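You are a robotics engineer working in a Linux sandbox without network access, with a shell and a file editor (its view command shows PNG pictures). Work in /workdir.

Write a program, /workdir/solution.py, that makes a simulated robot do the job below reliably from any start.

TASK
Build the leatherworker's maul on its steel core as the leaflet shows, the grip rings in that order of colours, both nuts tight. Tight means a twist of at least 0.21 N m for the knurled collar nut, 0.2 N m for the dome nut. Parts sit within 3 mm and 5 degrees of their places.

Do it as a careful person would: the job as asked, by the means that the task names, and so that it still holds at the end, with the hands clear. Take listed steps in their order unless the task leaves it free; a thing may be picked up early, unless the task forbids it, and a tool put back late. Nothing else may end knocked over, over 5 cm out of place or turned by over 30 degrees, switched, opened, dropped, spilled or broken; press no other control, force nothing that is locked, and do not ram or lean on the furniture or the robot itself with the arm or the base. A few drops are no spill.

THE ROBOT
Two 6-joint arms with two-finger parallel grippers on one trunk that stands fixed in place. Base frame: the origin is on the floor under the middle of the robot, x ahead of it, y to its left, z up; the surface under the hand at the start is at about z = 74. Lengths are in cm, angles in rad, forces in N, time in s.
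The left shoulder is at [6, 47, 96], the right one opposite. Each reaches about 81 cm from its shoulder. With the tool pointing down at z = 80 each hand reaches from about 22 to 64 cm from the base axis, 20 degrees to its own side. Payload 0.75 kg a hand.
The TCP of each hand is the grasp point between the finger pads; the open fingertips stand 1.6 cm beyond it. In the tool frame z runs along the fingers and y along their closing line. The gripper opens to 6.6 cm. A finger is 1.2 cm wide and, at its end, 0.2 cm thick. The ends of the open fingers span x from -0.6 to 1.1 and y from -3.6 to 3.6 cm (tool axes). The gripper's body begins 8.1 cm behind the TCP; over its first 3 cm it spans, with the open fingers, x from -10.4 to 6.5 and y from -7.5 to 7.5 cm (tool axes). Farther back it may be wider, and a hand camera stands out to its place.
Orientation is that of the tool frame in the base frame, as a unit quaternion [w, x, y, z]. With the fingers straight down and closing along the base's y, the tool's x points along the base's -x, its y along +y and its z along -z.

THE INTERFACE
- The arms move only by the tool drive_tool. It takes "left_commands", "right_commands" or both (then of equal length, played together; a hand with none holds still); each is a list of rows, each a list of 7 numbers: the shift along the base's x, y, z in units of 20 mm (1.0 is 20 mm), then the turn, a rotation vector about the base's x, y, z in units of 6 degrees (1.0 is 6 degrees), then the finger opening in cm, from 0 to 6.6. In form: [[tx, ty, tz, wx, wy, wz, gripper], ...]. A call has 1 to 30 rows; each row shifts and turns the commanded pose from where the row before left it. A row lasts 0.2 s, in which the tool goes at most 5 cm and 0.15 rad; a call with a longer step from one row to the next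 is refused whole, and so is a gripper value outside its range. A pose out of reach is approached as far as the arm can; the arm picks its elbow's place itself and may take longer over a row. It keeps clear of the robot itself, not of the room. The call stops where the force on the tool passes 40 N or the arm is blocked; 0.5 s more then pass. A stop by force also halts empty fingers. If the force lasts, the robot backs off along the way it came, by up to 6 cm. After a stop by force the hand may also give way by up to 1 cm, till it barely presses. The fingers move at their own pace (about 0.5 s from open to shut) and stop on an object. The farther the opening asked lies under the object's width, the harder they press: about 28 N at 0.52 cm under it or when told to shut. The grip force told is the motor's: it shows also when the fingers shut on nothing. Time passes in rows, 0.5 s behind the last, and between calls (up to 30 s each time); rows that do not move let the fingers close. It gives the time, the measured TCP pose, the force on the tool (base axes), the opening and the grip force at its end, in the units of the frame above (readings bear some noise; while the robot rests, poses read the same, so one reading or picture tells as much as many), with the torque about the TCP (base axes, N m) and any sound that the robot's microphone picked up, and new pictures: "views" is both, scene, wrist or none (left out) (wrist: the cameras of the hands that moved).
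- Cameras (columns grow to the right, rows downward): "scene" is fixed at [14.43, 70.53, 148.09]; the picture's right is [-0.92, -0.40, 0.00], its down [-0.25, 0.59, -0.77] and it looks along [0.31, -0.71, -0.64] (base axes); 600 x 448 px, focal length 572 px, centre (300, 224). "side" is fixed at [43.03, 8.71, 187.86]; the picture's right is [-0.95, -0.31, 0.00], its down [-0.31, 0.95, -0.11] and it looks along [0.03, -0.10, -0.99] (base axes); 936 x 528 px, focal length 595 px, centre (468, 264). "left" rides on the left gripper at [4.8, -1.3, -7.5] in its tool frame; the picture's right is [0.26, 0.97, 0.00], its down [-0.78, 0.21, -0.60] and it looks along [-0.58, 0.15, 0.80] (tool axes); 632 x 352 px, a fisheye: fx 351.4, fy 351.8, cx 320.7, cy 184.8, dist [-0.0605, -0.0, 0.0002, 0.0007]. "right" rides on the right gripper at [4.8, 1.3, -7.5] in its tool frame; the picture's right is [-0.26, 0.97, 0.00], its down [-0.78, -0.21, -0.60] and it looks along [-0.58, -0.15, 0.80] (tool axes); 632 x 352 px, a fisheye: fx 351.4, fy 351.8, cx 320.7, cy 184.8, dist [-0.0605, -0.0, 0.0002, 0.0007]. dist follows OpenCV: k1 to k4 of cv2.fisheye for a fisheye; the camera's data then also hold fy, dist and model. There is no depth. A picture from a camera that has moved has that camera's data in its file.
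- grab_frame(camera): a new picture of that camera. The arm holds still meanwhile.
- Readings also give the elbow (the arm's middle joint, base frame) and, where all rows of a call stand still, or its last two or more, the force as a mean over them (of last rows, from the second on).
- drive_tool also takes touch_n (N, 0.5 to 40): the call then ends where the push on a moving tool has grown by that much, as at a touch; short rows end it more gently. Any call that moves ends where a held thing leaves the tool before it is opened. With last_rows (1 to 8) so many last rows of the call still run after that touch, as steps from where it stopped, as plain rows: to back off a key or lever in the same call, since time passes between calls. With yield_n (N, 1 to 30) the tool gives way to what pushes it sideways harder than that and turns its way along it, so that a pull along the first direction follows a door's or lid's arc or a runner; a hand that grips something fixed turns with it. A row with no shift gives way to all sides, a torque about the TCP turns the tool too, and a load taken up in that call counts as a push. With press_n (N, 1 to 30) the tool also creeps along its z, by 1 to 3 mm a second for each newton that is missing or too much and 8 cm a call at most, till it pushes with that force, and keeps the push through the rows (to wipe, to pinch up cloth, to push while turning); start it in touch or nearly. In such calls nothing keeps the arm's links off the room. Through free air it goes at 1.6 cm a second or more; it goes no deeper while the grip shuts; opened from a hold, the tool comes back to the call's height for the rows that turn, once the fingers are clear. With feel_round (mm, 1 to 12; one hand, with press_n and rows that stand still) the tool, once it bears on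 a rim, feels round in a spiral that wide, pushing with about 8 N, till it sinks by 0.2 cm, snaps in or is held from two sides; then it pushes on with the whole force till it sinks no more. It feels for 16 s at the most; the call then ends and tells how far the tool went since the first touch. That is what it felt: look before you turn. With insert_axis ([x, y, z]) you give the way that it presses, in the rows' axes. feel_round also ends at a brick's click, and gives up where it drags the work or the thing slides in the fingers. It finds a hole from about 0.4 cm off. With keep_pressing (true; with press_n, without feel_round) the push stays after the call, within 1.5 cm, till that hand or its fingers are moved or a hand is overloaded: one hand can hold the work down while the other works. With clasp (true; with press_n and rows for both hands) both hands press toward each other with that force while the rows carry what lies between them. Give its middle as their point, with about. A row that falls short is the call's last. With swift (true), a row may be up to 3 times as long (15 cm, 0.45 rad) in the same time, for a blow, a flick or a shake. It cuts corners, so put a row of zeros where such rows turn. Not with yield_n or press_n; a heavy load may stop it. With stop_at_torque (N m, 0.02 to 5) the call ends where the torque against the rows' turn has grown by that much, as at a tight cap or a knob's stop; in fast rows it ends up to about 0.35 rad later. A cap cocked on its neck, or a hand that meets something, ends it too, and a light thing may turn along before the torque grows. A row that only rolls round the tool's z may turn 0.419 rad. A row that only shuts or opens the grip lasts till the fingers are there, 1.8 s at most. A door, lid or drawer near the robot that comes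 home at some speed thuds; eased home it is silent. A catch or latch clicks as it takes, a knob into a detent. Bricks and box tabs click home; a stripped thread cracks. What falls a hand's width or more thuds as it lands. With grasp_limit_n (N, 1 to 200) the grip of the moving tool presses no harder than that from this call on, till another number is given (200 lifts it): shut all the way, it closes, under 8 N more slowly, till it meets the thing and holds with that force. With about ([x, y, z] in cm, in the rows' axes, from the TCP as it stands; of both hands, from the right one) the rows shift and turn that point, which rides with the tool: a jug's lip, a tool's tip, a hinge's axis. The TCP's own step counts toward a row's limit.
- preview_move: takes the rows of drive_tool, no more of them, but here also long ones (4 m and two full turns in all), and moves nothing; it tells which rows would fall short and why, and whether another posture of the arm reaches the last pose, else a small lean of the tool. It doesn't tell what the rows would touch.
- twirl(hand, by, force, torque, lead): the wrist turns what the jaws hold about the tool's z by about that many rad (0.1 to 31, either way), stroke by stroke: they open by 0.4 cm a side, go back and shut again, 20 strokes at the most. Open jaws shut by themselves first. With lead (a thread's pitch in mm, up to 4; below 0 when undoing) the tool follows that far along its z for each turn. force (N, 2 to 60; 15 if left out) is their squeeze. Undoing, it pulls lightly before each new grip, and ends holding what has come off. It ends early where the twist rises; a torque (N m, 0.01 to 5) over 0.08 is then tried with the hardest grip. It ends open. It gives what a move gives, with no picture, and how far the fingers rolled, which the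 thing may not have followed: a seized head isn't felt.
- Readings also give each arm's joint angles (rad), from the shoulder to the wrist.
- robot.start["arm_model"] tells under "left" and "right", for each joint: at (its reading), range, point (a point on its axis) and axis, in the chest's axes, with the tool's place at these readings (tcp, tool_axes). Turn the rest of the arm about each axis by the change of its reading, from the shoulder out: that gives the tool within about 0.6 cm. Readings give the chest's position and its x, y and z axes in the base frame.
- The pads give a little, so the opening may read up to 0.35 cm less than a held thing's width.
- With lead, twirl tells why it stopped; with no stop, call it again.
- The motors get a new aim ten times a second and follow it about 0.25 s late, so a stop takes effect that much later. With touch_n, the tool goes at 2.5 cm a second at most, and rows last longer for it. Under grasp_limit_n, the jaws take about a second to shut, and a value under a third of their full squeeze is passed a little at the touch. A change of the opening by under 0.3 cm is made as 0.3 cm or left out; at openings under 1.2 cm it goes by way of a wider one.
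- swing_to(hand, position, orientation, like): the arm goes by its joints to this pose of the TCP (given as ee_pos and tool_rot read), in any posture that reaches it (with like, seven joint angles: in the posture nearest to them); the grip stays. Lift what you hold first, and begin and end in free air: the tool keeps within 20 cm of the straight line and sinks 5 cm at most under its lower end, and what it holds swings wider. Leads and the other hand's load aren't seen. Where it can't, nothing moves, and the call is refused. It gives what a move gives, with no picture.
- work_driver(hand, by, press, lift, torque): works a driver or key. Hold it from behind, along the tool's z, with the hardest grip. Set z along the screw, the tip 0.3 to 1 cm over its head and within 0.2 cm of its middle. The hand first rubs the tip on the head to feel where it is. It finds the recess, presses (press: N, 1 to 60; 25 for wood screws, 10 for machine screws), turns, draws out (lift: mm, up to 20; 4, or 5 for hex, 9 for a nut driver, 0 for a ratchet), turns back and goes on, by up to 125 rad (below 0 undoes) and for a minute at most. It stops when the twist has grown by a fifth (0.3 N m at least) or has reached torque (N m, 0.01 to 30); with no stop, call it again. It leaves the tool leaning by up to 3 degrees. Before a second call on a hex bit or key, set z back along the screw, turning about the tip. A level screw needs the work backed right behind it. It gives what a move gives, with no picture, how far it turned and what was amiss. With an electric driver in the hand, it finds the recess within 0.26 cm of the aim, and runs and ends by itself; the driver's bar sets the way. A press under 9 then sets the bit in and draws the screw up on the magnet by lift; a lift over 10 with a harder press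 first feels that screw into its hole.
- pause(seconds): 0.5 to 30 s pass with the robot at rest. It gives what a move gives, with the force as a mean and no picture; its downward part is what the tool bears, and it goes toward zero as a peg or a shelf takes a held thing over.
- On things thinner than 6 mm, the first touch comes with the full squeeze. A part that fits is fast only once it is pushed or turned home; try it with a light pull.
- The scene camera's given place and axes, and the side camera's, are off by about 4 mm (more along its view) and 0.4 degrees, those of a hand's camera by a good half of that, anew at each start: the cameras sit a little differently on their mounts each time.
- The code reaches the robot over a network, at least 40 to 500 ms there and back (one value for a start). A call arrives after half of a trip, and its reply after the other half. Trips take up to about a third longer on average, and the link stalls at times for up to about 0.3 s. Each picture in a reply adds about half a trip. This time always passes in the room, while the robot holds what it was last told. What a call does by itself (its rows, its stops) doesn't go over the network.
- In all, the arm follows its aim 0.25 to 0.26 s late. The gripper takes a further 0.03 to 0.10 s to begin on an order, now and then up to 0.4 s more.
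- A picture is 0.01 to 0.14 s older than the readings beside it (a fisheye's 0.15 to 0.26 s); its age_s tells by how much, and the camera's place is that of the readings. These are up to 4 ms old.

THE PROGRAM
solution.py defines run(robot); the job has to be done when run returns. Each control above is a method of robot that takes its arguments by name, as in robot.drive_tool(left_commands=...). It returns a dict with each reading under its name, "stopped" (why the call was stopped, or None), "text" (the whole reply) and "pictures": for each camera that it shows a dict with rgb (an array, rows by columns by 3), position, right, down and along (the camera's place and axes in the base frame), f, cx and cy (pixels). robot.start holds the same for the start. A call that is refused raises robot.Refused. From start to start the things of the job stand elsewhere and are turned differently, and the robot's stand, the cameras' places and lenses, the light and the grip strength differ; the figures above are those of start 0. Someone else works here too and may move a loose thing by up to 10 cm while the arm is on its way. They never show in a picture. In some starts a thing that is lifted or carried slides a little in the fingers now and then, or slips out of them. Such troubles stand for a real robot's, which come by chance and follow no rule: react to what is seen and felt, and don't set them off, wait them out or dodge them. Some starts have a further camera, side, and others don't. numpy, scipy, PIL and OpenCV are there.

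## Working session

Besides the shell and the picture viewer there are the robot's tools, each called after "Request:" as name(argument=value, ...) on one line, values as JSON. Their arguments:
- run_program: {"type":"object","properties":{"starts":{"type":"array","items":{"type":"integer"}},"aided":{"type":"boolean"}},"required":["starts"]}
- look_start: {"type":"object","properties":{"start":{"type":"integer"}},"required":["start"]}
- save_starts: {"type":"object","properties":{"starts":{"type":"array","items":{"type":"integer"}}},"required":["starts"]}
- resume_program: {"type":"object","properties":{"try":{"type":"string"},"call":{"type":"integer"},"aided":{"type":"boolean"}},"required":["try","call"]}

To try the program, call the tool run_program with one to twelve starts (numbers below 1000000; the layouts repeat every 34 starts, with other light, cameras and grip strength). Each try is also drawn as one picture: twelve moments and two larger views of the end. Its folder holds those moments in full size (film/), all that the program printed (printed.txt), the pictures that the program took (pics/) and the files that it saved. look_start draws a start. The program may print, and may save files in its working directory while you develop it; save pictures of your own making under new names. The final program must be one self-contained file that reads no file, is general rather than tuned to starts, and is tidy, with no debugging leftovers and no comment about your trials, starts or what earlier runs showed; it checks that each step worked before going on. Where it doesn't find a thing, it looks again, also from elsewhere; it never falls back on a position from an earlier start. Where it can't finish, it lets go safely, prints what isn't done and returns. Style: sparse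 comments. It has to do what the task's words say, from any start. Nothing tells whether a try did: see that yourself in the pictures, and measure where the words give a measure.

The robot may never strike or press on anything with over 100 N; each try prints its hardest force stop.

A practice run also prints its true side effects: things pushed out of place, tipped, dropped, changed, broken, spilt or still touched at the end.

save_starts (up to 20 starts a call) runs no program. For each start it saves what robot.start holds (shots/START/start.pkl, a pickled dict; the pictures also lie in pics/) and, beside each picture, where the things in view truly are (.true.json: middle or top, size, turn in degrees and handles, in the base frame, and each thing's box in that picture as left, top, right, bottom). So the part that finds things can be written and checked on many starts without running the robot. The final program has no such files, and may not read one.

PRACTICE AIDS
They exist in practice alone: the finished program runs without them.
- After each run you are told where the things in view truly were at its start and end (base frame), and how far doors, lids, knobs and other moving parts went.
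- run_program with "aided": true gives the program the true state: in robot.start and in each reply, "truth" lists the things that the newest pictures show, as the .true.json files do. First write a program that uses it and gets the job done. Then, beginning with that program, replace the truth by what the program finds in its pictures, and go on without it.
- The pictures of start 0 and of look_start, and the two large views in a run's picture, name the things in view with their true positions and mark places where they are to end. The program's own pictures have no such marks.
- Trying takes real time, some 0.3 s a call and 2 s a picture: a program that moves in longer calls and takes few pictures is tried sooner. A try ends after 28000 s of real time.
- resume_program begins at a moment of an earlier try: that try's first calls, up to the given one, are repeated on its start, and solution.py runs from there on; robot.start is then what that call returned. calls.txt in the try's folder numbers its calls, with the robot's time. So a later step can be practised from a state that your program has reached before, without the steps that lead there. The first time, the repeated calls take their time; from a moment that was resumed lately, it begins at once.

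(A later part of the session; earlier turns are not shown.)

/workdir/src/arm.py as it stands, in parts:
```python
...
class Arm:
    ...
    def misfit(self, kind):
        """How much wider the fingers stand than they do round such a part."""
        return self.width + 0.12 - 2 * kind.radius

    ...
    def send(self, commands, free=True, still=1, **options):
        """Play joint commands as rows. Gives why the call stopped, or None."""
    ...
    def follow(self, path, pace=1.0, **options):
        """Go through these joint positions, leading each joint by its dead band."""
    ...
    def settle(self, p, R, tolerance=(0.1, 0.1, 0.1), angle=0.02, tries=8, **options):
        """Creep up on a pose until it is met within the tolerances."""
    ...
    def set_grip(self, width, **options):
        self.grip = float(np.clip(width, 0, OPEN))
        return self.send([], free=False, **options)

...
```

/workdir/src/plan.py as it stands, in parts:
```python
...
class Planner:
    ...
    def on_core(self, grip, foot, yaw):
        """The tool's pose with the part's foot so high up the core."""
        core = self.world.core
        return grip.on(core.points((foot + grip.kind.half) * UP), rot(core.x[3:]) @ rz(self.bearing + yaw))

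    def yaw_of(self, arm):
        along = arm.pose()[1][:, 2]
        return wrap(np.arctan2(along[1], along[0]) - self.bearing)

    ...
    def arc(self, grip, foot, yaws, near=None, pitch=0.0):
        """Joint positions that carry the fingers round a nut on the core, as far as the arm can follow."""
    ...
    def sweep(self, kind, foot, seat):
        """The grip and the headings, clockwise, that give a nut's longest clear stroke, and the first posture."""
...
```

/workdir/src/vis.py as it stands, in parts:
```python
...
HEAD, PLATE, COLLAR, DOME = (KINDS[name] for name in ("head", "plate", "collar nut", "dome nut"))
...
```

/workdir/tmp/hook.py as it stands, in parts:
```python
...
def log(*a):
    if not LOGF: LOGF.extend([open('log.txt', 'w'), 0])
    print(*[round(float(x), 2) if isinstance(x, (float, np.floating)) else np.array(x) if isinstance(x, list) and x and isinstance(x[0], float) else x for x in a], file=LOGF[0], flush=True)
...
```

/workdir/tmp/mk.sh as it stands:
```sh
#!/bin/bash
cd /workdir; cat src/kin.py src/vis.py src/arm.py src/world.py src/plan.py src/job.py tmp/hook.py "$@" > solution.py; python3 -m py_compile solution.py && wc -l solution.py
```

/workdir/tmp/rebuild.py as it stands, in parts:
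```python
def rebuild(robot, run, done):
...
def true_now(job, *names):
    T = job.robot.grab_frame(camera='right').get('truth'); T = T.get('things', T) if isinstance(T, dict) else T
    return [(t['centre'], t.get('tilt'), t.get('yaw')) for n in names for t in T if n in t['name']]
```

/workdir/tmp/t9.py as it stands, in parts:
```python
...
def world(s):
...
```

```bash
cd /workdir; ls runs | tail -15; grep -v "      T" runs/017_start65/log.txt | grep -v "^   \[" | grep -n "sweep" ; grep -v "^   \[" runs/017_start65/log.txt | sed -n '/sweep/,$p' | head -120 | cut -c1-230
```

```text
013_start12
014_start12
015_start21
017_start34
017_start38
017_start41
017_start43
017_start5
017_start50
017_start55
017_start58
017_start60
017_start65
018_start58
019_start58
309:sweep 75.0 [ 67.5 -67.5]
sweep 75.0 [ 67.5 -67.5]
      T [51.28 -9.29 86.32] [('core', [51.0, -8.5, 86.0], 0, -90.0), ('nut', [51.0, -8.5, 85.3], 0, -126.0)]
 foot collar nut 9.42 [-0.04  0.    0.07] 0.37 [1.]
0 foot 9.44 True w 3.12 23.8 [0.09 0.14 0.1 ] 789.2
     None 135.19 [-2.2 -7.2  1.1] [-0.05 -0.03  0.11] felt 0 twist 0.0 3.12 []
      T [51.37 -9.33 86.34] [('core', [51.0, -8.5, 86.0], 0, -91.0), ('nut', [51.0, -8.5, 85.3], 0, 99.0)]
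 foot collar nut 9.38 [-0.01 -0.03  0.02] 0.34 [1.]
1 foot 9.38 True w 3.08 23.5 [-0.09 -0.03 -0.09] 802.4
     None 135.68 [-1.1 -6.7  0.5] [ 0.11 -0.05  0.17] felt 0.06 twist 0.0 3.08 []
      T [51.39 -9.37 86.26] [('core', [51.0, -8.5, 86.0], 0, -91.0), ('nut', [51.0, -8.5, 85.2], 0, -36.0)]
 foot collar nut 9.32 [-0.01 -0.02  0.06] 0.4 [1.]
2 foot 9.34 True w 3.08 24.3 [-0.1  -0.03 -0.1 ] 815.6
     None 135.01 [-0.6 -6.2 -0.7] [ 0.12 -0.07  0.19] felt 0.05 twist 0.0 3.08 []
      T [51.34 -9.36 86.27] [('core', [51.0, -8.5, 86.0], 0, -92.0), ('nut', [51.0, -8.5, 85.1], 0, -171.0)]
 foot collar nut 9.27 [-0.02 -0.    0.03] 0.36 [1.]
3 foot 9.28 True w 3.08 23.9 [-0.02  0.    0.02] 828.4
     None 135.23 [-0.4 -5.6  0.2] [ 0.04 -0.09  0.13] felt -0.04 twist 0.0 3.08 []
      T [51.32 -9.37 86.04] [('core', [51.0, -8.5, 86.0], 0, -92.0), ('nut', [51.0, -8.5, 85.1], 0, 54.0)]
 foot collar nut 9.21 [-0.03 -0.03  0.03] 0.42 [1.]
4 foot 9.22 True w 3.12 24.3 [ 0.03 -0.05  0.02] 840.6
     None 135.04 [-2.2 -5.9  0.8] [-0.02 -0.04  0.15] felt -0.0 twist 0.0 3.12 []
      T [51.32 -9.34 86.05] [('core', [51.0, -8.5, 86.0], 0, -92.0), ('nut', [51.0, -8.5, 85.0], 0, -81.0)]
 foot collar nut 9.16 [ 0.   -0.01 -0.01] 0.39 [1.]
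5 foot 9.15 True w 3.08 24.3 [-0.01 -0.03  0.11] 852.5
     None 135.11 [-1.6 -6.4  1.3] [-0.02 -0.05  0.16] felt 0.01 twist 0.0 3.08 []
      T [51.29 -9.33 85.98] [('core', [51.0, -8.5, 86.0], 0, -92.0), ('nut', [51.0, -8.5, 85.0], 0, 144.0)]
 foot collar nut 9.09 [-0.01 -0.01  0.  ] 0.39 [1.]
6 foot 9.09 True w 3.08 23.8 [ 0.   -0.02  0.09] 864.6
     None 134.83 [-0.4 -6.1  0.9] [0.   0.   0.13] felt -0.02 twist 0.0 3.08 []
      T [51.33 -9.33 85.89] [('core', [51.0, -8.5, 86.0], 0, -92.0), ('nut', [51.0, -8.5, 84.9], 0, 10.0)]
 foot collar nut 9.02 [-0.    0.01  0.03] 0.39 [1.]
7 foot 9.03 True w 3.08 23.8 [ 0.02 -0.    0.08] 877.4
     None 135.0 [-0.6 -5.4  0.7] [ 0.01 -0.04  0.16] felt 0.01 twist 0.0 3.12 []
      T [51.29 -9.24 85.82] [('core', [51.0, -8.5, 86.0], 0, -92.0), ('nut', [51.0, -8.5, 84.8], 0, -125.0)]
 foot collar nut 8.96 [-0.01 -0.   -0.01] 0.38 [1.]
8 foot 8.96 True w 3.12 24.1 [-0.02  0.07  0.05] 889.4
     None 135.15 [-0.9 -7.   0.8] [-0.05 -0.02  0.09] felt -0.07 twist 0.0 3.12 []
      T [51.34 -9.34 85.78] [('core', [51.0, -8.5, 86.0], 0, -92.0), ('nut', [51.0, -8.5, 84.8], 0, 100.0)]
 foot collar nut 8.9 [-0.   -0.01  0.02] 0.39 [1.]
9 foot 8.9 True w 3.08 23.4 [ 0.02 -0.02  0.1 ] 900.8
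     None 135.03 [-0.6 -7.2  1.2] [-0.01  0.    0.14] felt -0.01 twist 0.0 3.08 []
      T [51.33 -9.24 85.76] [('core', [51.0, -8.5, 86.0], 0, -92.0), ('nut', [51.0, -8.5, 84.7], 0, -35.0)]
 foot collar nut 8.84 [ 0.   -0.03  0.  ] 0.38 [1.]
10 foot 8.84 True w 3.08 24.1 [-0.05 -0.03 -0.04] 914.2
     None 135.4 [-1.2 -6.   0.6] [ 0.04 -0.05  0.19] felt 0.04 twist 0.0 3.08 []
      T [51.37 -9.31 85.69] [('core', [51.0, -8.5, 86.0], 0, -92.0), ('nut', [51.0, -8.5, 84.6], 0, -170.0)]
 foot collar nut 8.77 [-0.03 -0.01  0.01] 0.43 [1.]
11 foot 8.77 True w 3.12 24.6 [-0.01 -0.01  0.02] 927.2
     None 135.21 [-0.5 -6.5 -0.1] [ 0.06 -0.03  0.14] felt -0.01 twist 0.0 3.12 []
      T [51.32 -9.34 85.7 ] [('core', [51.0, -8.5, 86.0], 0, -92.0), ('nut', [51.0, -8.5, 84.6], 0, 55.0)]
 foot collar nut 8.71 [-0.02 -0.04 -0.05] 0.35 [1.]
12 foot 8.69 False w 3.12 23.5 [-0.13  0.07  0.05] 943.6
     None 135.15 [-0.6 -7.1  0.8] [ 0.   -0.06  0.13] felt -0.02 twist 0.0 3.12 []
      T [51.29 -9.25 85.56] [('core', [51.0, -8.5, 86.0], 0, -92.0), ('nut', [51.0, -8.5, 84.5], 0, -80.0)]
 foot collar nut 8.63 [-0.02 -0.   -0.01] 0.32 [1.]
13 foot 8.62 False w 3.08 24.7 [-0.09  0.07 -0.08] 959.7
     None 135.87 [ 0.1 -5.8  0.7] [ 0.08 -0.1   0.19] felt 0.05 twist 0.0 3.08 []
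      T [51.27 -9.18 85.6 ] [('core', [51.0, -8.5, 86.0], 0, -91.0), ('nut', [51.0, -8.5, 84.4], 0, 145.0)]
 foot collar nut 8.56 [ 0.   -0.03 -0.07] 0.33 [1.]
14 foot 8.54 True w 3.08 24.3 [-0.04 -0.08 -0.12] 973.4
     None 134.7 [ 0.8 -5.2  0.4] [ 0.14 -0.09  0.18] felt 0.03 twist 0.0 3.08 []
      T [51.23 -9.32 85.45] [('core', [51.0, -8.5, 86.0], 0, -92.0), ('nut', [51.0, -8.5, 84.4], 0, 11.0)]
 foot collar nut 8.47 [-0.   -0.04 -0.05] 0.35 [1.]
15 foot 8.46 True w 3.12 23.4 [ 0.02 -0.07 -0.02] 987.2
     None 134.71 [ 0.2 -5.9 -0.7] [ 0.04 -0.06  0.29] felt 0.14 twist 0.2 3.12 []
16 foot 8.4 True w 3.12 24.3 [-0.05 -0.02 -0.06] 1000.2
     None 135.34 [-0.8 -7.7  3.6] [0.   0.01 0.19] felt 0.04 twist 0.22 2.61 []
17 foot 8.4 False w 3.08 24.5 [-0.24  0.13 -0.08] 1015.7
     None 135.18 [-2.5 -7.3  5.2] [-0.09  0.15  0.12] felt -0.03 twist 0.23 2.46 []
18 foot 8.4 True w 3.78 23.4 [0.05 0.08 0.2 ] 1033.9
19 foot 8.4 True w 3.71 24.1 [-0.01  0.07  0.02] 1045.1
20 foot 8.4 True w 3.08 24.2 [-0.01  0.03 -0.05] 1048.4
     stopped in row 7 (right hand): the held thing left the tool; the commanded pose is now the measured one 38.22 [ 0.9 -1.6 -0.2] [ 0.   -0.01 -0.01] felt -0.16 twist 0.24 0.0 []
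21 foot 8.4 True w 2.85 24.1 [ 0.13 -0.25 -0.01] 1057.5
22 foot 8.4 True w 3.12 23.8 [-0.03 -0.03  0.06] 1060.4
     None 135.84 [-2.1 -6.9  4.3] [0.01 0.12 0.17] felt 0.02 twist 0.25 2.54 []
23 foot 8.4 True w 3.78 24.1 [-0.07  0.28  0.03] 1078.6
24 foot 8.4 False w 0.0 18.5 [ 0.47 -0.41  0.25] 1085.9
25 foot 8.4 True w 3.0 24.0 [ 0.08 -0.11  0.03] 1092.7
     stopped in row 5 (right hand): the held thing left the tool; the commanded pose is now the measured one 25.33 [-2.8 -1.9  1. ] [-0.1  -0.03 -0.11] felt -0.26 twist 0.26 0.0 []
26 foot 8.4 True w 2.92 23.6 [-0.    0.05  0.08] 1099.8
     stopped in row 4 (right hand): the held thing left the tool; the commanded pose is now the measured one 16.99 [-4.4 -1.4  0.8] [-0.05 -0.05 -0.13] felt -0.28 twist 0.26 0.0 []
27 foot 8.4 True w 3.74 23.9 [-0.07 -0.01 -0.07] 1111.1
28 foot 8.4 True w 2.81 24.1 [ 0.11 -0.22  0.02] 1115.1
29 foot 8.4 True w 3.12 24.3 [-0.05  0.07 -0.01] 1118.9
     None 135.09 [-2.3 -6.1  2.1] [ 0.02 -0.04  0.31] felt 0.16 twist 0.27 3.08 []
30 foot 8.4 True w 3.08 23.6 [-0.1   0.06 -0.06] 1132.0
     None 135.1 [-1.7 -5.8  3.1] [ 0.08 -0.02  0.31] felt 0.16 twist 0.29 3.08 []
      T [46.35 -5.85 87.02] [('core', [51.0, -8.5, 86.0], 0, -92.0), ('nut', [51.0, -8.5, 84.3], 0, -135.0)]
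 foot collar nut 8.4 [ 0.05 -0.04 -0.05] 0.59 [1.]
fetch black ring [ 42.04 -30.2   75.75] [ 0. -0.  1.] right True 1.33 1140.0
      T [ 38.48 -31.68  81.66] [('ring', [42.0, -30.2, 75.7], 0, -6.0), ('ring', [46.8, -22.8, 75.7], 0, -161.0)]
locate black ring right [ 0.03 -0.04 -0.  ] 0.51 [1.]
fetch black ring [ 42.07 -30.24  75.75] [0. 0. 1.] right True 1.34 1147.3
 at None [-0.1  -0.03 -0.  ] [-2.2 -0.7  1.9] 40.0 [ 0.26  0.   -1.54] [ 0.55  0.41  2.39  0.63 -0.37 -0.31]
 width 2.85 [-0.03 -0.08 -0.01] 24.5
      T [ 41.76 -30.08  80.98] [('ring', [42.1, -30.0, 79.5], 1, -6.0), ('ring', [46.8, -22.8, 75.7], 0, -161.0)]
 held [ 0.24 -0.08 -0.01] [ 0.2  -0.85 -0.17] 0.79 [0.81] 2.85 9 0
      T [ 43.11 -19.85  85.79] [('ring', [43.3, -19.5, 84.3], 11, 6.0), ('ring', [46.8, -22.8, 75.7], 0, -161.0)]
 held [-0.02  0.03 -0.01] [-0.05 -0.22  0.04] 0.74 [0.81] 2.85 9 0
      T [ 43.06 -19.73  85.83] [('ring', [43.3, -19.4, 84.4], 11, 6.0), ('ring', [46.8, -22.8, 75.7], 0, -161.0)]
 held [ 0.04 -0.07  0.01] [ 0.02  0.14 -0.01] 0.75 [0.81] 2.85 9 0
 tip [0 0] [51.01 -8.46 96.8 ] [0. 0. 0.]
 over False (0, 0) 20.0 [-1.18 -1.07  2.81  1.07  2.02 -1.67]
  sink [-42.05  -1.03   5.55] [-0.3   2.88  2.1 ]
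  sink [-40.47  -0.37   6.47] [-2.53 -2.05  1.5 ]
  sink [-49.08  -3.56  17.62] [ 0.97  2.06 -4.  ]
  sink [-49.12  -3.57  17.59] [ 0.66  0.62 -0.8 ]
  sink [-49.1   -3.68  17.3 ] [0.4  1.24 2.4 ]
  sink [-48.98  -4.04  15.06] [-0.43 -1.74  2.1 ]
  sink [-45.33  -2.95   3.54] [0.6  1.33 1.9 ]
  sink [-44.47  -2.1   29.32] [-1.44 -0.61 -5.1 ]
  sink [-48.76  -4.19  13.43] [-0.93 -0.78  1.7 ]
      T [ 34.23 -12.83 107.19] [('ring', [34.9, -11.5, 107.7], 99, -36.0), ('core', [51.0, -8.5, 86.0], 0, -92.0)]
 held [-0.1   0.06  0.04] [ 0.17 -0.1  -0.14] 0.57 [0.83] 2.85 45 -0.5
 in [-15.9   -2.67  11.07] [-1.2 -2.   2.8]
MISHAP Traceback (most recent call last):
  File "solution.py", line 1278, in shift
    return self.line(arm, p + d, R, **options)
           ~~~~~~~~~^^^^^^^^^^^^^^^^^^^^^^^^^^
```

```bash
cd /workdir; grep -v "^   \[" runs/017_start5/log.txt | awk '/sweep/{c++} c==2' | grep -v " foot dome"| head -120 | cut -c1-230
```

```text
sweep 80.0 [ 67.5 -67.5]
      T [51.42 -4.44 97.97] [('nut', [51.0, -3.5, 97.5], 0, -89.0), ('pommel', [51.0, -3.4, 95.3], 0, -138.0)]
0 foot 21.38 True w 2.5 30.2 [ 0.05  0.03 -0.01] 1228.6
     None 135.48 [-5.7 -9.5  1.7] [-0.02  0.13  0.16] felt 0 twist 0.0 2.5 []
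      T [51.46 -4.32 97.89] [('nut', [51.0, -3.5, 97.5], 0, 135.0), ('pommel', [51.1, -3.4, 95.3], 0, -138.0)]
1 foot 21.29 True w 2.5 30.0 [-0.05  0.05  0.01] 1242.0
     None 134.89 [-4.6 -8.8 -0.1] [-0.1  -0.03  0.14] felt -0.02 twist 0.0 2.5 []
      T [51.54 -4.37 97.88] [('nut', [51.0, -3.5, 97.4], 0, 1.0), ('pommel', [51.1, -3.4, 95.3], 0, -138.0)]
2 foot 21.23 True w 2.5 30.0 [ 0.04 -0.    0.04] 1255.0
     None 135.39 [-5.  -9.   0.5] [-0.08 -0.05  0.18] felt 0.03 twist 0.0 2.5 []
      T [51.5  -4.38 97.82] [('nut', [51.0, -3.5, 97.4], 0, -134.0), ('pommel', [51.0, -3.5, 95.3], 0, -138.0)]
3 foot 21.18 True w 2.5 30.4 [ 0.02 -0.    0.04] 1268.2
     None 135.29 [ -4.7 -10.9   1.4] [-0.1  -0.02  0.14] felt -0.02 twist 0.0 2.5 []
      T [51.52 -4.36 97.69] [('nut', [51.0, -3.5, 97.4], 0, 92.0), ('pommel', [51.0, -3.5, 95.3], 0, -138.0)]
4 foot 21.12 True w 2.5 29.7 [ 0.02  0.02 -0.05] 1281.2
     None 134.9 [-3.4 -9.4  1.1] [-0.05 -0.13  0.17] felt 0.02 twist 0.0 2.5 []
      T [51.49 -4.36 97.75] [('nut', [51.0, -3.5, 97.3], 0, -43.0), ('pommel', [51.1, -3.4, 95.3], 0, -137.0)]
5 foot 21.07 True w 2.5 30.0 [-0.    0.    0.07] 1294.2
     None 134.87 [-4.3 -8.2  1.3] [-0.06 -0.06  0.17] felt 0.01 twist 0.0 2.5 []
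      T [51.46 -4.35 97.59] [('nut', [51.0, -3.5, 97.3], 0, -177.0), ('pommel', [51.1, -3.4, 95.3], 0, -137.0)]
6 foot 21.03 True w 2.5 29.7 [-0.02  0.01 -0.05] 1307.3
     None 134.73 [-3.1 -7.   0.9] [-0.03 -0.06  0.17] felt 0.01 twist 0.0 2.5 []
      T [51.47 -4.37 97.59] [('nut', [51.0, -3.5, 97.2], 0, 49.0), ('pommel', [51.0, -3.5, 95.3], 0, -137.0)]
7 foot 20.98 True w 2.5 29.8 [-0.02  0.01  0.01] 1320.1
     None 134.83 [-4.1 -8.   0.6] [-0.07 -0.07  0.15] felt -0.02 twist 0.0 2.5 []
      T [51.46 -4.37 97.53] [('nut', [51.0, -3.5, 97.2], 0, -86.0), ('pommel', [51.0, -3.5, 95.3], 0, -137.0)]
8 foot 20.93 True w 2.5 30.5 [-0.04 -0.   -0.02] 1333.1
     None 135.13 [-2.4 -7.8 -0.3] [-0.06 -0.03  0.18] felt 0.01 twist 0.0 2.5 []
      T [51.44 -4.39 97.43] [('nut', [51.0, -3.5, 97.1], 0, 139.0), ('pommel', [51.0, -3.5, 95.3], 0, -137.0)]
9 foot 20.88 True w 2.5 29.7 [-0.05 -0.01 -0.07] 1345.9
     None 135.24 [-3.8 -8.3  0. ] [-0.11 -0.1   0.18] felt 0.01 twist 0.0 2.5 []
      T [51.47 -4.35 97.5 ] [('nut', [51.0, -3.5, 97.1], 0, 5.0), ('pommel', [51.0, -3.5, 95.3], 0, -137.0)]
10 foot 20.84 True w 2.5 29.7 [-0.03  0.02  0.05] 1358.9
     None 134.9 [-2.4 -8.4  1.1] [-0.07 -0.05  0.16] felt -0.01 twist 0.0 2.5 []
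      T [51.44 -4.37 97.47] [('nut', [51.0, -3.5, 97.0], 0, -130.0), ('pommel', [51.1, -3.4, 95.3], 0, -137.0)]
11 foot 20.79 True w 2.5 29.7 [-0.02 -0.05  0.05] 1371.9
     None 134.87 [-4.1 -8.7  0.7] [-0.04 -0.05  0.14] felt -0.03 twist 0.0 2.5 []
      T [51.41 -4.39 97.42] [('nut', [51.0, -3.5, 97.0], 0, 95.0), ('pommel', [51.1, -3.4, 95.3], 0, -137.0)]
12 foot 20.74 True w 2.5 29.7 [-0.07 -0.02  0.06] 1385.1
     None 135.05 [-4.2 -8.4  0.6] [-0.12  0.07  0.16] felt -0.01 twist 0.0 2.5 []
      T [51.47 -4.35 97.32] [('nut', [51.0, -3.5, 96.9], 0, -39.0), ('pommel', [51.0, -3.5, 95.3], 0, -137.0)]
13 foot 20.7 True w 2.5 30.3 [-0.01  0.03  0.01] 1398.6
     None 135.14 [-4.1 -8.7  1.3] [-0.07 -0.06  0.16] felt -0.01 twist 0.0 2.5 []
      T [51.44 -4.35 97.3 ] [('nut', [51.0, -3.5, 96.9], 0, -173.0), ('pommel', [51.1, -3.4, 95.3], 0, -137.0)]
14 foot 20.65 True w 2.5 29.9 [-0.05  0.02  0.03] 1411.6
     None 135.27 [-3.4 -9.2  1.3] [-0.07  0.01  0.17] felt 0.0 twist 0.0 2.5 []
      T [51.37 -4.37 97.3 ] [('nut', [51.0, -3.5, 96.8], 0, 53.0), ('pommel', [51.1, -3.4, 95.3], 0, -136.0)]
15 foot 20.6 True w 2.5 30.2 [ 0.05  0.02 -0.08] 1425.6
     None 135.09 [-3.5 -8.4 -1.1] [ 0.03 -0.09  0.3 ] felt 0.13 twist 0.2 2.5 []
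16 foot 20.6 True w 2.5 29.7 [-0.08 -0.01 -0.02] 1439.0
     None 135.29 [-0.9 -8.8  1.1] [ 0.02 -0.07  0.31] felt 0.14 twist 0.22 1.99 []
17 foot 20.6 True w 2.5 29.8 [-0.08  0.06 -0.  ] 1451.6
     None 135.32 [-0.4 -9.4  0.6] [ 0.02 -0.11  0.3 ] felt 0.13 twist 0.23 2.03 []
18 foot 20.6 True w 2.5 30.1 [-0.09  0.03 -0.01] 1468.0
     None 135.12 [-0.8 -9.4  1.4] [ 0.   -0.1   0.31] felt 0.14 twist 0.25 2.03 []
19 foot 20.6 True w 2.5 30.3 [-0.09  0.05 -0.09] 1481.1
     None 135.1 [-2.9 -8.8  1. ] [-0.15 -0.1   0.28] felt 0.11 twist 0.27 2.15 []
20 foot 20.6 True w 2.5 29.7 [-0.    0.    0.02] 1495.7
     None 135.06 [-1.9 -8.1  1.6] [-0.03 -0.02  0.33] felt 0.16 twist 0.28 1.91 []
21 foot 20.6 True w 2.5 29.6 [ 0.02 -0.02 -0.11] 1511.6
     None 134.8 [-2.2 -8.7  0.9] [-0.07 -0.1   0.37] felt 0.2 twist 0.3 2.18 []
      T [46.19 -1.43 98.03] [('nut', [51.0, -3.5, 96.8], 0, -149.0), ('pommel', [51.1, -3.5, 95.3], 0, -154.0)]
END Thu Dec 31 05:38:12 2026 46.93
```

```bash
cd /workdir; awk 'NR<4' runs/017_start65/calls.txt | cut -c1-200; grep -nE " 9[456][0-9]\.[0-9]" runs/017_start65/calls.txt | cut -c1-160 | head -40; cat tmp/t9.py; cat tmp/fake.py
```

```text
1 1.0 s drive_tool
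2 4.3 s drive_tool
3 5.4 s drive_tool
458:458 940.3 s drive_tool
459:459 941.2 s drive_tool
460:460 942.2 s drive_tool
461:461 943.6 s drive_tool
462:462 948.4 s drive_tool
463:463 950.2 s drive_tool
464:464 954.8 s drive_tool
465:465 954.8 s grab_frame
466:466 955.9 s drive_tool
467:467 956.9 s drive_tool
468:468 957.8 s drive_tool
469:469 958.8 s drive_tool
470:470 959.7 s drive_tool
471:471 964.5 s drive_tool
472:472 966.3 s drive_tool
exec(open('/workdir/tmp/dbg.py').read())
def log(*a): print(*a)
NAMES=['head','plate','collar nut']+[c+' ring' for c in'black brown beige red beige red beige brown black'.split()]+['pommel','dome nut']
def world(s):
    st=pickle.load(open(f'shots/{s}/start.pkl','rb'));arms=[Arm(Fake(st),n) for n in('left','right')]
    T=things(s);W=World();c=[t['centre'] for t in T if 'core' in t['name']];c=c[0][:2] if c else {16:[51,-3.5],26:[56,-8.5]}[s]
    W.core=Block([*c,75.2,0,0,0],[1]*6);W.board=Block([c[0]+2,c[1],75.2,0,0,0],[1]*6);W.leaflet=c[0]+21.;n34=0
    for t in T:
        k=tkinds(t)
        if not k: continue
        if len(k)>1: k=[k[n34%2==0]];n34+=1
        P=np.array(t['centre']);a=rad(t['tilt']);out=unit([W.off_board(P+d)-W.off_board(P) for d in np.eye(3)*.01])
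        if k[0]=='collar nut' and a>1.4: out=np.array([0,1.,0])
        if k[0]=='dome nut' and a>3: W.leaflet=P[0]+1.3
        W.parts.append(Fit(KINDS[k[0]],P,UP*np.cos(a)+out*np.sin(a)))
    return W,arms
if __name__=='__main__':
 for s in map(int,sys.argv[1:]):
    W,arms=world(s);pl=Planner(W,arms);seat=1.;t=time.time();o=[]
    for n in NAMES:
        c=[p for p in W.parts if p.kind.name==n]
        if not c: o.append('?'+n);seat+=2*KINDS[n].half;continue
        tag=n[:3]
        for k in range(4):
            cost,arm,grip,frame,direct,part=min([(*pl.step(p,seat),p) for p in W.parts if p.kind.name==n],key=first)
            if arm is None: tag+=' FAIL %s'%(part.centre);break
            if direct: tag+=':%.0f(%.1f)'%(np.degrees(grip.tilt),cost);break
            put=pl.puts(arm,grip,seat,part)
            tag+='>%s%.0f(%.1f)'%(arm.name[0],np.degrees(grip.tilt),cost-EASY)+('<%.1f gap %.2f>'%(grip.centre[1],Room(W,part).gap(arm,arm.solve(*grip.on(part.centre,frame)),grip.width,floor=.75)) if cost>EASY+2.4 or abs(grip.centre[1])>.1 else '');W.parts.remove(part);part=put[0];W.parts.append(part)
        W.parts.remove(part)
        if part.kind.pitch:
            g,y,_=pl.sweep(part.kind,seat+1,seat);tag+='[%.0f:%.0f,%.0f]'%(np.degrees(g.tilt),*np.degrees(y[[0,-1]]))
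        W.stack.append(Fit(part.kind,W.core.points((seat+part.kind.half)*UP),UP));seat+=2*part.kind.half;o.append(tag)
    print(s,'%.0fs'%(time.time()-t),' '.join(o),flush=True)
exec(open('/workdir/tmp/t9.py').read().split("if __name__")[0])
import traceback
V=os.environ.get('V')
def log(*a):
    if V or a[0]=='MISHAP': print(*a)
def show(*a): pass
def truth(*a): pass
def keep(*a): pass
def sounds(a): return []
MOST,HARD,LIMIT=.62,1,lambda h:200
class Bot:
    def __init__(s,start):
        s.start=start;s.r=dict(start);s.r['stopped']=None;s.calls=0;s.pics=0;s.r['text']='';s.turn=0
        s.A={n:Arm(s,n) for n in('left','right')}
        s.pose={n:fk(a.shoulder,a.q) for n,a in s.A.items()};s.q={n:a.q for n,a in s.A.items()}
        for n in s.A: s.put(n)
    def put(s,n):
        p,R=s.pose[n];x,y,z,w=Rotation.from_matrix(R).as_quat()
        s.r[n+'_ee_pos']=p;s.r[n+'_tool_rot']=[w,x,y,z];s.r[n+'_joint angles']=np.insert(s.q[n]*s.A[n].signs,2,0)
    def drive_tool(s,left_commands=None,right_commands=None,**o):
        n='left' if left_commands else 'right';rows=np.array(left_commands or right_commands);assert len(rows)<=30
        s.calls+=1;s.r=dict(s.r);s.r['clock']+=.9
        for r in rows:
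            p,R=s.pose[n];assert np.linalg.norm(r[:3])*2<=5 and np.linalg.norm(rad(r[3:6]*6))<=.15
            s.pose[n]=p+2*r[:3],rot(rad(r[3:6]*6))@R;q=ik(s.A[n].shoulder,*s.pose[n],s.q[n])
            if q is not None: s.q[n]=q
            s.r['clock']+=max(.2,np.linalg.norm(r[:3])*2/2.5*('touch_n' in o))
        s.r[n+'_finger_force']=25.;s.r[n+'_width']=rows[-1,6] if rows[-1,6] else 2*s.job.cur.radius-.1
        s.put(n);return s.r
def lead(self,q,heading): return q
Arm.lead=lead;Arm.learn=lambda s,m:None
_send=Arm.send
def send(s,c,*a,**k):
    r=_send(s,c,*a,**k)
    if V and len(c) and abs(s.q-c[-1]).max()>.01: print("  !!",s.q,c[-1])
    return r
Arm.send=send
class Vw:
    def __init__(s,arm):
        p,R=arm.pose();s.cam=Fake(0);s.cam.c=p+R@[4.8,0,-7.5]
def fit_part(views,kind,c,a,*x,**k): return Fit(kind,c,a,[.6],[1])
def slide(v,k,c,a,r): return c
World.refind=lambda s,part,v:Fit(part.kind,part.centre,part.axis,[.6],[1])
World.identify=lambda s,*a:[]
World.sight_core=lambda *a:0
World.adjust=lambda *a:0
World.take_stock=lambda *a:0
def picture(s,name,mount):
    s.robot.pics+=1
    return Vw(mount) if name in('left','right') else None
Job.picture=picture
_foot=Job.foot_of
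def foot_of(s,kind,foot,view):
    s.robot.r['right_wrist_torque']=[0,0,.7 if kind.pitch and foot<s.world.seat+.02 else .15]
    return foot,.5
Job.foot_of=foot_of
_pick=Job.pick
def pick(s,arm,part,*a):
    s.cur=part.kind;_pick(s,arm,part,*a)
Job.pick=pick
if __name__=='__main__':
 for s in map(int,sys.argv[1:]):
    W,_=world(s);rb=Bot(pickle.load(open(f'shots/{s}/start.pkl','rb')));job=rb.job=Job(rb);job.world=W;t=time.time()
    for a in job.arms:
        p,R=a.pose();job.go(a,a.solve(np.r_[p[:2],104],R));job.park(a)
    job.planner=Planner(W,job.arms);job.builder=job.planner.builder
    try: job.build()
    except Trouble as e: print(s,'TROUBLE',e,traceback.format_exc(limit=-3) if V else '')
    print(s,'left',len(job.todo),'calls',rb.calls,'pics',rb.pics,'clock %.0f cpu %.0f'%(rb.r['clock'],time.time()-t),flush=True)
```

```bash
cd /workdir; cat > tmp/exp12.py <<'EOF'

def run(robot):
    try: exp(robot)
    except Exception: log(traceback.format_exc())
def exp(robot):
    job = rebuild(robot, '017_start65', 2); arm, planner, kind, seat = job.builder, job.planner, COLLAR, job.world.seat
    foot = 8.62
    grip, yaws, q = planner.sweep(kind, 9.42, seat); arm.grip = grip.width
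    T = lambda: true_now(job, 'collar', 'core')
    def home():
        arm.set_grip(grip.width)
        back = yaws[yaws > planner.yaw_of(arm) + 0.05][::-1]
        arm.follow(planner.arc(grip, max(foot, seat), back, arm.q), 2, still=2)
        ok = arm.settle(*planner.on_core(grip, max(foot, seat), yaws[0]), (0.1, 0.1, 0.1), 0.04, 4)
        arm.set_grip(0)
        log('home', ok, arm.width, arm.squeeze, arm.torque, T())
    for k, (legs, thr) in enumerate([(6, 0.02), (1, 0.04), (1, 0.04)]):
        home()
        path = planner.arc(grip, max(foot, seat), yaws, arm.q, kind.pitch)[1:]
        start = planner.yaw_of(arm)
        for leg in np.array_split(np.array(path), legs):
            st = arm.follow(list(leg), 1.0, free=False, stop_at_torque=thr)
            log(k, st, np.degrees(start - planner.yaw_of(arm)), arm.torque, arm.force, arm.width, T())
        foot -= kind.pitch * (start - planner.yaw_of(arm)) / 2 / np.pi
    log(arm.reply['text'])
    for k in range(8):
        home()
        ys = yaws[0] - np.radians(np.arange(0, 22.6, 0.5))
        path = planner.arc(grip, seat, ys, arm.q)[1:]
        start = planner.yaw_of(arm); t0 = arm.reply['clock']
        for leg in np.array_split(np.array(path), 3):
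            st = arm.follow(list(leg), 1.0, free=False)
            log('slow', k, st, np.degrees(start - planner.yaw_of(arm)), arm.torque, arm.force, arm.width, arm.reply['clock'] - t0, T())
EOF
tmp/mk.sh tmp/rebuild.py tmp/exp12.py
```

```text
1893 solution.py
```

Request:
resume_program(try="017_start65", call=464, aided=true)

```text
start 65: the program ran to its end; ended at 1152 s after 136 calls; force stops 0; side effects: maul core tipped; picture: runs/020_start65/film.png
truly, at the start (base frame, cm): maul head middle [61.3, -5.0, 78.5], turned 104.0 degrees; head plate middle [48.9, -1.5, 75.6], turned -80.0 degrees; leather grip ring middle [42.0, -30.2, 75.7], turned -6.0 degrees; leather grip ring middle [40.5, 15.9, 75.7], turned -149.0 degrees; leather grip ring middle [66.9, -34.5, 75.7], turned 47.0 degrees; leather grip ring middle [57.7, 29.3, 75.7], turned -70.0 degrees; leather grip ring middle [56.4, 20.8, 75.7], turned 8.0 degrees; leather grip ring middle [46.8, -22.8, 75.7], turned -161.0 degrees; leather grip ring middle [57.7, 14.8, 75.7], turned -19.0 degrees; leather grip ring middle [44.7, -14.2, 75.7], turned -5.0 degrees; leather grip ring middle [41.3, 26.6, 75.7], turned -65.0 degrees; brass pommel middle [58.9, -15.6, 75.6], turned 108.0 degrees; knurled collar nut middle [41.0, -21.1, 75.9], turned -156.0 degrees; dome nut middle [64.7, -40.4, 76.2], turned -45.0 degrees; maul core middle [51.0, -8.5, 86.0], turned -90.0 degrees; maul board middle [53.0, -8.5, 74.9], turned -90.0 degrees
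truly, at the end (base frame, cm): maul head middle [50.9, 0.9, 78.0], turned -175.0 degrees; head plate middle [50.6, 4.6, 77.8], turned -176.0 degrees; leather grip ring middle [42.0, -30.2, 75.7], turned -6.0 degrees; leather grip ring middle [40.5, 15.9, 75.7], turned -149.0 degrees; leather grip ring middle [66.9, -34.5, 75.7], turned 47.0 degrees; leather grip ring middle [57.7, 29.3, 75.7], turned -70.0 degrees; leather grip ring middle [56.4, 20.8, 75.7], turned 8.0 degrees; leather grip ring middle [46.8, -22.8, 75.7], turned -161.0 degrees; leather grip ring middle [57.7, 14.8, 75.7], turned -19.0 degrees; leather grip ring middle [44.7, -14.2, 75.7], turned -5.0 degrees; leather grip ring middle [41.3, 26.6, 75.7], turned -65.0 degrees; brass pommel middle [58.9, -15.6, 75.6], turned 108.0 degrees; knurled collar nut middle [50.5, 5.8, 77.9], turned 5.0 degrees; dome nut middle [64.7, -40.4, 76.2], turned -45.0 degrees; maul board middle [53.0, -8.5, 74.9], turned -90.0 degrees; maul core middle [50.4, 7.3, 77.9], turned 5.0 degrees
truly, parts that move: brown mailer right inner wall turns from 90 (shut) to 0 (open) degrees: 0 at the start, 0 to 0 on the way, 0 at the end
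```

```bash
cd /workdir; grep -v "^   \[" runs/020_start65/log.txt | cut -c1-260
```

```text
core [51.01 -8.53 96.8 ]
home True 3.12 24.1 [-0.01 -0.01  0.05] [([51.1, -8.4, 84.5], 1, -80.0), ([51.1, -8.4, 86.1], 1, -92.0)]
  cut stopped in row 3 (right hand): the torque grew by the amount asked; the commanded pose is now the measured one [ 0.37  1.03  1.07 -1.79 -1.35  1.08] [ 0.41  0.79  1.52 -1.44 -1.03  0.83]
0 stopped in row 3 (right hand): the torque grew by the amount asked; the commanded pose is now the measured one 2.01 [ 0.03 -0.13 -0.13] [-6.7 -2.5 -1. ] 3.08 [([51.0, -8.4, 84.5], 1, -82.0), ([51.0, -8.4, 86.1], 1, -90.0)]
  cut stopped in row 2 (right hand): the torque grew by the amount asked; the commanded pose is now the measured one [ 0.37  1.02  1.09 -1.77 -1.33  1.07] [ 0.52  0.66  1.81 -0.83 -0.8   0.48]
0 stopped in row 2 (right hand): the torque grew by the amount asked; the commanded pose is now the measured one 3.07 [ 0.09 -0.07 -0.12] [-6.1 -1.8 -1.4] 3.12 [([51.0, -8.3, 84.6], 1, -83.0), ([51.0, -8.2, 86.1], 1, -89.0)]
  cut stopped in row 3 (right hand): the torque grew by the amount asked; the commanded pose is now the measured one [ 0.37  1.02  1.12 -1.75 -1.32  1.05] [ 0.71  0.62  1.92 -0.03 -0.72  0.02]
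0 stopped in row 3 (right hand): the torque grew by the amount asked; the commanded pose is now the measured one 4.23 [ 0.07 -0.04 -0.12] [-5.9 -2.3 -1.3] 3.12 [([51.0, -8.2, 84.6], 2, -84.0), ([51.0, -8.1, 86.1], 2, -89.0)]
  cut stopped in row 2 (right hand): the torque grew by the amount asked; the commanded pose is now the measured one [ 0.37  1.02  1.13 -1.72 -1.32  1.05] [ 0.89  0.7   1.8   0.79 -0.8  -0.44]
0 stopped in row 2 (right hand): the torque grew by the amount asked; the commanded pose is now the measured one 4.84 [ 0.06 -0.11 -0.11] [-2.4 -2.4  4. ] 3.12 [([51.0, -8.1, 84.6], 3, -85.0), ([51.0, -8.0, 86.1], 3, -90.0)]
  cut stopped in row 2 (right hand): the torque grew by the amount asked; the commanded pose is now the measured one [ 0.38  1.02  1.14 -1.69 -1.31  1.03] [ 1.01  0.82  1.52  1.4  -1.03 -0.79]
0 stopped in row 2 (right hand): the torque grew by the amount asked; the commanded pose is now the measured one 5.7 [ 0.08 -0.12 -0.18] [-0.2  4.6  2.9] 3.12 [([51.0, -7.4, 84.8], 7, -85.0), ([51.0, -7.2, 86.3], 7, -89.0)]
  cut stopped in row 3 (right hand): the torque grew by the amount asked; the commanded pose is now the measured one [ 0.39  1.01  1.15 -1.63 -1.3   1.  ] [ 1.06  1.04  1.04  1.76 -1.38 -1.06]
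0 stopped in row 3 (right hand): the torque grew by the amount asked; the commanded pose is now the measured one 7.41 [ 0.11 -0.06 -0.17] [1.4 0.8 6.4] 3.12 [([51.3, -7.0, 85.2], 2, -86.0), ([51.3, -7.0, 86.7], 2, -88.0)]
home False 0.0 18.6 [ 0.16  0.01 -0.05] [([51.3, -6.2, 85.3], 4, -91.0), ([51.3, -6.1, 86.8], 4, -89.0)]
1 None 134.24 [0.08 0.02 0.17] [-5.2 -6.7  3.3] 0.0 [([51.4, -6.1, 85.3], 4, -91.0), ([51.4, -6.0, 86.8], 4, -89.0)]
home False 0.0 19.0 [-0.01  0.02  0.08] [([50.5, 5.8, 77.9], 90, 5.0), ([50.4, 7.3, 77.9], 90, 5.0)]
2 None 135.17 [ 0.05 -0.02  0.08] [-2.1 -6.1  2.6] 0.0 [([50.5, 5.8, 77.9], 90, 5.0), ([50.4, 7.3, 77.9], 90, 5.0)]
clock: 1009.7
left_ee_pos: [21.72, 52.49, 104.46]
left_tool_rot: [0.006, -0.006, 1.0, 0.017]
left_force: [-0.3, -0.4, -0.3]
left_mean force: [-0.06, -0.11, -0.26]
left_wrist_torque: [-0.01, 0.02, -0.05]
left_width: 5.77
left_finger_force: 0.0
left_joint angles: [-0.304, -0.663, 0.0, 2.197, -0.028, 1.587, -0.291]
left_elbow: [-7.1, 42.9, 123.3]
right_ee_pos: [50.52, -7.51, 85.47]
right_tool_rot: [0.596, 0.178, 0.771, -0.133]
right_force: [-2.1, -6.1, 2.6]
right_mean force: [-3.49, -6.55, 1.76]
right_wrist_torque: [0.05, -0.02, 0.08]
right_width: 0.0
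right_finger_force: 18.8
right_joint angles: [1.056, 1.056, 0.0, 1.038, 1.765, -1.386, -1.066]
right_elbow: [20.29, -21.69, 105.62]
right joints allow a turn about the tool's z of: [4.014, -1.92]
chest position: [0.01, 0.01, 95.99]
chest axes: [[1.0, 0.0, 0.0], [0.0, 1.0, 0.0], [0.0, 0.0, 1.0]]
home True 0.0 19.2 [-0.03 -0.06 -0.07] [([50.5, 5.8, 77.9], 90, 5.0), ([50.4, 7.3, 77.9], 90, 5.0)]
slow 0 None 7.79 [ 0.02 -0.02  0.08] [ 6.9  1.3 -2.6] 0.0 3.9 [([50.5, 5.8, 77.9], 90, 5.0), ([50.4, 7.3, 77.9], 90, 5.0)]
slow 0 None 15.31 [0.04 0.02 0.07] [ 5.4  1.4 -3.6] 0.0 7.7 [([50.5, 5.8, 77.9], 90, 5.0), ([50.4, 7.3, 77.9], 90, 5.0)]
slow 0 None 22.47 [0.03 0.   0.12] [ 5.   1.3 -2.7] 0.0 11.6 [([50.5, 5.8, 77.9], 90, 5.0), ([50.4, 7.3, 77.9], 90, 5.0)]
home True 0.0 19.3 [-0.03 -0.02  0.03] [([50.5, 5.8, 77.9], 90, 5.0), ([50.4, 7.3, 77.9], 90, 5.0)]
slow 1 None 7.65 [0.   0.02 0.16] [ 6.2  1.7 -3.3] 0.0 3.9 [([50.5, 5.8, 77.9], 90, 5.0), ([50.4, 7.3, 77.9], 90, 5.0)]
slow 1 None 15.4 [0.04 0.04 0.11] [ 6.3  0.5 -3.4] 0.0 7.7 [([50.5, 5.8, 77.9], 90, 5.0), ([50.4, 7.3, 77.9], 90, 5.0)]
slow 1 None 22.59 [0.04 0.01 0.06] [ 4.8  2.  -3.2] 0.0 11.6 [([50.5, 5.8, 77.9], 90, 5.0), ([50.4, 7.3, 77.9], 90, 5.0)]
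home True 0.0 16.8 [ 0.04 -0.01  0.04] [([50.5, 5.8, 77.9], 90, 5.0), ([50.4, 7.3, 77.9], 90, 5.0)]
slow 2 None 7.66 [0.04 0.01 0.11] [ 5.5  1.8 -2.9] 0.0 3.8 [([50.5, 5.8, 77.9], 90, 5.0), ([50.4, 7.3, 77.9], 90, 5.0)]
slow 2 None 15.46 [0.04 0.05 0.12] [ 5.7  2.5 -2.8] 0.0 7.7 [([50.5, 5.8, 77.9], 90, 5.0), ([50.4, 7.3, 77.9], 90, 5.0)]
slow 2 None 22.68 [0.06 0.   0.12] [ 5.2  1.7 -3.4] 0.0 11.5 [([50.5, 5.8, 77.9], 90, 5.0), ([50.4, 7.3, 77.9], 90, 5.0)]
home True 0.0 19.5 [-0.07 -0.04 -0.1 ] [([50.5, 5.8, 77.9], 90, 5.0), ([50.4, 7.3, 77.9], 90, 5.0)]
slow 3 None 7.51 [0.03 0.   0.12] [ 5.5  2.1 -2.6] 0.0 3.9 [([50.5, 5.8, 77.9], 90, 5.0), ([50.4, 7.3, 77.9], 90, 5.0)]
slow 3 None 14.86 [ 0.07 -0.02  0.1 ] [ 5.4  2.2 -2. ] 0.0 7.7 [([50.5, 5.8, 77.9], 90, 5.0), ([50.4, 7.3, 77.9], 90, 5.0)]
slow 3 None 22.32 [ 0.09 -0.01  0.09] [ 4.5  1.7 -3. ] 0.0 11.5 [([50.5, 5.8, 77.9], 90, 5.0), ([50.4, 7.3, 77.9], 90, 5.0)]
home True 0.0 17.0 [-0.03 -0.09 -0.11] [([50.5, 5.8, 77.9], 90, 5.0), ([50.4, 7.3, 77.9], 90, 5.0)]
slow 4 None 7.52 [0.02 0.05 0.09] [ 6.4  1.7 -2.4] 0.0 3.9 [([50.5, 5.8, 77.9], 90, 5.0), ([50.4, 7.3, 77.9], 90, 5.0)]
slow 4 None 14.7 [0.02 0.   0.06] [ 6.   1.2 -2.8] 0.0 7.7 [([50.5, 5.8, 77.9], 90, 5.0), ([50.4, 7.3, 77.9], 90, 5.0)]
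slow 4 None 22.54 [0.05 0.   0.13] [ 4.4  2.2 -3.5] 0.0 11.6 [([50.5, 5.8, 77.9], 90, 5.0), ([50.4, 7.3, 77.9], 90, 5.0)]
home True 0.0 17.3 [-0.08 -0.05 -0.09] [([50.5, 5.8, 77.9], 90, 5.0), ([50.4, 7.3, 77.9], 90, 5.0)]
slow 5 None 8.13 [0.   0.03 0.14] [ 7.4  1.3 -3.4] 0.0 3.9 [([50.5, 5.8, 77.9], 90, 5.0), ([50.4, 7.3, 77.9], 90, 5.0)]
slow 5 None 15.54 [0.04 0.   0.08] [ 6.1  1.5 -3.3] 0.0 7.7 [([50.5, 5.8, 77.9], 90, 5.0), ([50.4, 7.3, 77.9], 90, 5.0)]
slow 5 None 22.92 [0.03 0.   0.12] [ 4.2  1.  -2.1] 0.0 11.6 [([50.5, 5.8, 77.9], 90, 5.0), ([50.4, 7.3, 77.9], 90, 5.0)]
home True 0.0 18.6 [-0.05 -0.01  0.03] [([50.5, 5.8, 77.9], 90, 5.0), ([50.4, 7.3, 77.9], 90, 5.0)]
slow 6 None 8.13 [0.02 0.03 0.1 ] [ 6.6  2.  -3.5] 0.0 3.8 [([50.5, 5.8, 77.9], 90, 5.0), ([50.4, 7.3, 77.9], 90, 5.0)]
slow 6 None 15.58 [0.03 0.04 0.12] [ 5.9  1.8 -3.1] 0.0 7.7 [([50.5, 5.8, 77.9], 90, 5.0), ([50.4, 7.3, 77.9], 90, 5.0)]
slow 6 None 23.18 [ 0.02 -0.02  0.12] [ 4.1  1.  -2. ] 0.0 11.5 [([50.5, 5.8, 77.9], 90, 5.0), ([50.4, 7.3, 77.9], 90, 5.0)]
home True 0.0 18.3 [ 0.02  0.   -0.09] [([50.5, 5.8, 77.9], 90, 5.0), ([50.4, 7.3, 77.9], 90, 5.0)]
slow 7 None 8.36 [0.01 0.01 0.12] [ 6.4  2.5 -3.3] 0.0 3.8 [([50.5, 5.8, 77.9], 90, 5.0), ([50.4, 7.3, 77.9], 90, 5.0)]
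slow 7 None 15.82 [0.03 0.03 0.14] [ 6.9  1.4 -3.1] 0.0 7.7 [([50.5, 5.8, 77.9], 90, 5.0), ([50.4, 7.3, 77.9], 90, 5.0)]
slow 7 None 23.39 [0.06 0.02 0.09] [ 4.8  1.5 -3.6] 0.0 11.5 [([50.5, 5.8, 77.9], 90, 5.0), ([50.4, 7.3, 77.9], 90, 5.0)]
```

```bash
cd /workdir; cat > tmp/exp12.py <<'EOF'

def run(robot):
    try: exp(robot)
    except Exception: log(traceback.format_exc())
def exp(robot):
    job = rebuild(robot, '017_start65', 2); arm, planner, kind, seat = job.builder, job.planner, COLLAR, job.world.seat
    foot = 8.62
    grip, yaws, q = planner.sweep(kind, 9.42, seat); arm.grip = grip.width
    T = lambda: true_now(job, 'collar', 'core')
    def home():
        arm.set_grip(grip.width)
        back = yaws[yaws > planner.yaw_of(arm) + 0.05][::-1]
        arm.follow(planner.arc(grip, max(foot, seat), back, arm.q), 2, still=2)
        ok = arm.settle(*planner.on_core(grip, max(foot, seat), yaws[0]), (0.1, 0.1, 0.1), 0.04, 4)
        arm.set_grip(0)
        log('home', ok, arm.width, arm.squeeze, arm.torque, T())
        assert abs(arm.misfit(kind)) < 0.25
    for k, (legs, thr) in enumerate([(6, None), (1, 0.05), (6, None)]):
        home()
        path = planner.arc(grip, max(foot, seat), yaws, arm.q, kind.pitch)[1:]
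        start = planner.yaw_of(arm)
        for leg in np.array_split(np.array(path), legs):
            st = arm.follow(list(leg), 1.5, free=False, **({'stop_at_torque': thr} if thr else {}))
            tq = [arm.torque[2]]
            for _ in range(2): arm.send([], free=False); tq.append(arm.torque[2])
            log(k, st, np.degrees(start - planner.yaw_of(arm)), tq, arm.force, arm.width, T())
            if st or arm.misfit(kind) < -0.15: break
        foot -= kind.pitch * (start - planner.yaw_of(arm)) / 2 / np.pi
    for k in range(8):
        home()
        ys = yaws[0] - np.radians(np.arange(0, 22.6, 0.5))
        path = planner.arc(grip, seat, ys, arm.q)[1:]
        start = planner.yaw_of(arm); t0 = arm.reply['clock']
        for leg in np.array_split(np.array(path), 3):
            st = arm.follow(list(leg), 1.0, free=False)
            log('slow', k, st, np.degrees(start - planner.yaw_of(arm)), arm.torque, arm.force, arm.width, arm.reply['clock'] - t0, T())
            if st: break
EOF
tmp/mk.sh tmp/rebuild.py tmp/exp12.py
```

```text
1897 solution.py
```

Request:
resume_program(try="017_start65", call=464, aided=true)

```text
start 65: the program ran to its end; ended at 1154 s after 161 calls; force stops 0; side effects: maul collar is still touched; picture: runs/021_start65/film.png
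truly, at the start (base frame, cm): maul head middle [61.3, -5.0, 78.5], turned 104.0 degrees; head plate middle [48.9, -1.5, 75.6], turned -80.0 degrees; leather grip ring middle [42.0, -30.2, 75.7], turned -6.0 degrees; leather grip ring middle [40.5, 15.9, 75.7], turned -149.0 degrees; leather grip ring middle [66.9, -34.5, 75.7], turned 47.0 degrees; leather grip ring middle [57.7, 29.3, 75.7], turned -70.0 degrees; leather grip ring middle [56.4, 20.8, 75.7], turned 8.0 degrees; leather grip ring middle [46.8, -22.8, 75.7], turned -161.0 degrees; leather grip ring middle [57.7, 14.8, 75.7], turned -19.0 degrees; leather grip ring middle [44.7, -14.2, 75.7], turned -5.0 degrees; leather grip ring middle [41.3, 26.6, 75.7], turned -65.0 degrees; brass pommel middle [58.9, -15.6, 75.6], turned 108.0 degrees; knurled collar nut middle [41.0, -21.1, 75.9], turned -156.0 degrees; dome nut middle [64.7, -40.4, 76.2], turned -45.0 degrees; maul core middle [51.0, -8.5, 86.0], turned -90.0 degrees; maul board middle [53.0, -8.5, 74.9], turned -90.0 degrees
truly, at the end (base frame, cm): maul head middle [51.2, -8.4, 79.5], turned 113.0 degrees; head plate middle [51.2, -8.4, 83.2], turned -130.0 degrees; leather grip ring middle [42.0, -30.2, 75.7], turned -6.0 degrees; leather grip ring middle [40.5, 15.9, 75.7], turned -149.0 degrees; leather grip ring middle [66.9, -34.5, 75.7], turned 47.0 degrees; leather grip ring middle [57.8, 29.3, 75.7], turned -70.0 degrees; leather grip ring middle [56.4, 20.8, 75.7], turned 8.0 degrees; leather grip ring middle [46.8, -22.8, 75.7], turned -161.0 degrees; leather grip ring middle [57.7, 14.8, 75.7], turned -19.0 degrees; leather grip ring middle [44.7, -14.2, 75.7], turned -5.0 degrees; leather grip ring middle [41.3, 26.6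, 75.7], turned -65.0 degrees; brass pommel middle [58.9, -15.6, 75.6], turned 108.0 degrees; knurled collar nut middle [51.2, -8.4, 84.3], turned -130.0 degrees; dome nut middle [64.7, -40.4, 76.2], turned -45.0 degrees; maul core middle [51.2, -8.4, 86.1], turned -92.0 degrees; maul board middle [53.0, -8.5, 74.9], turned -90.0 degrees
```

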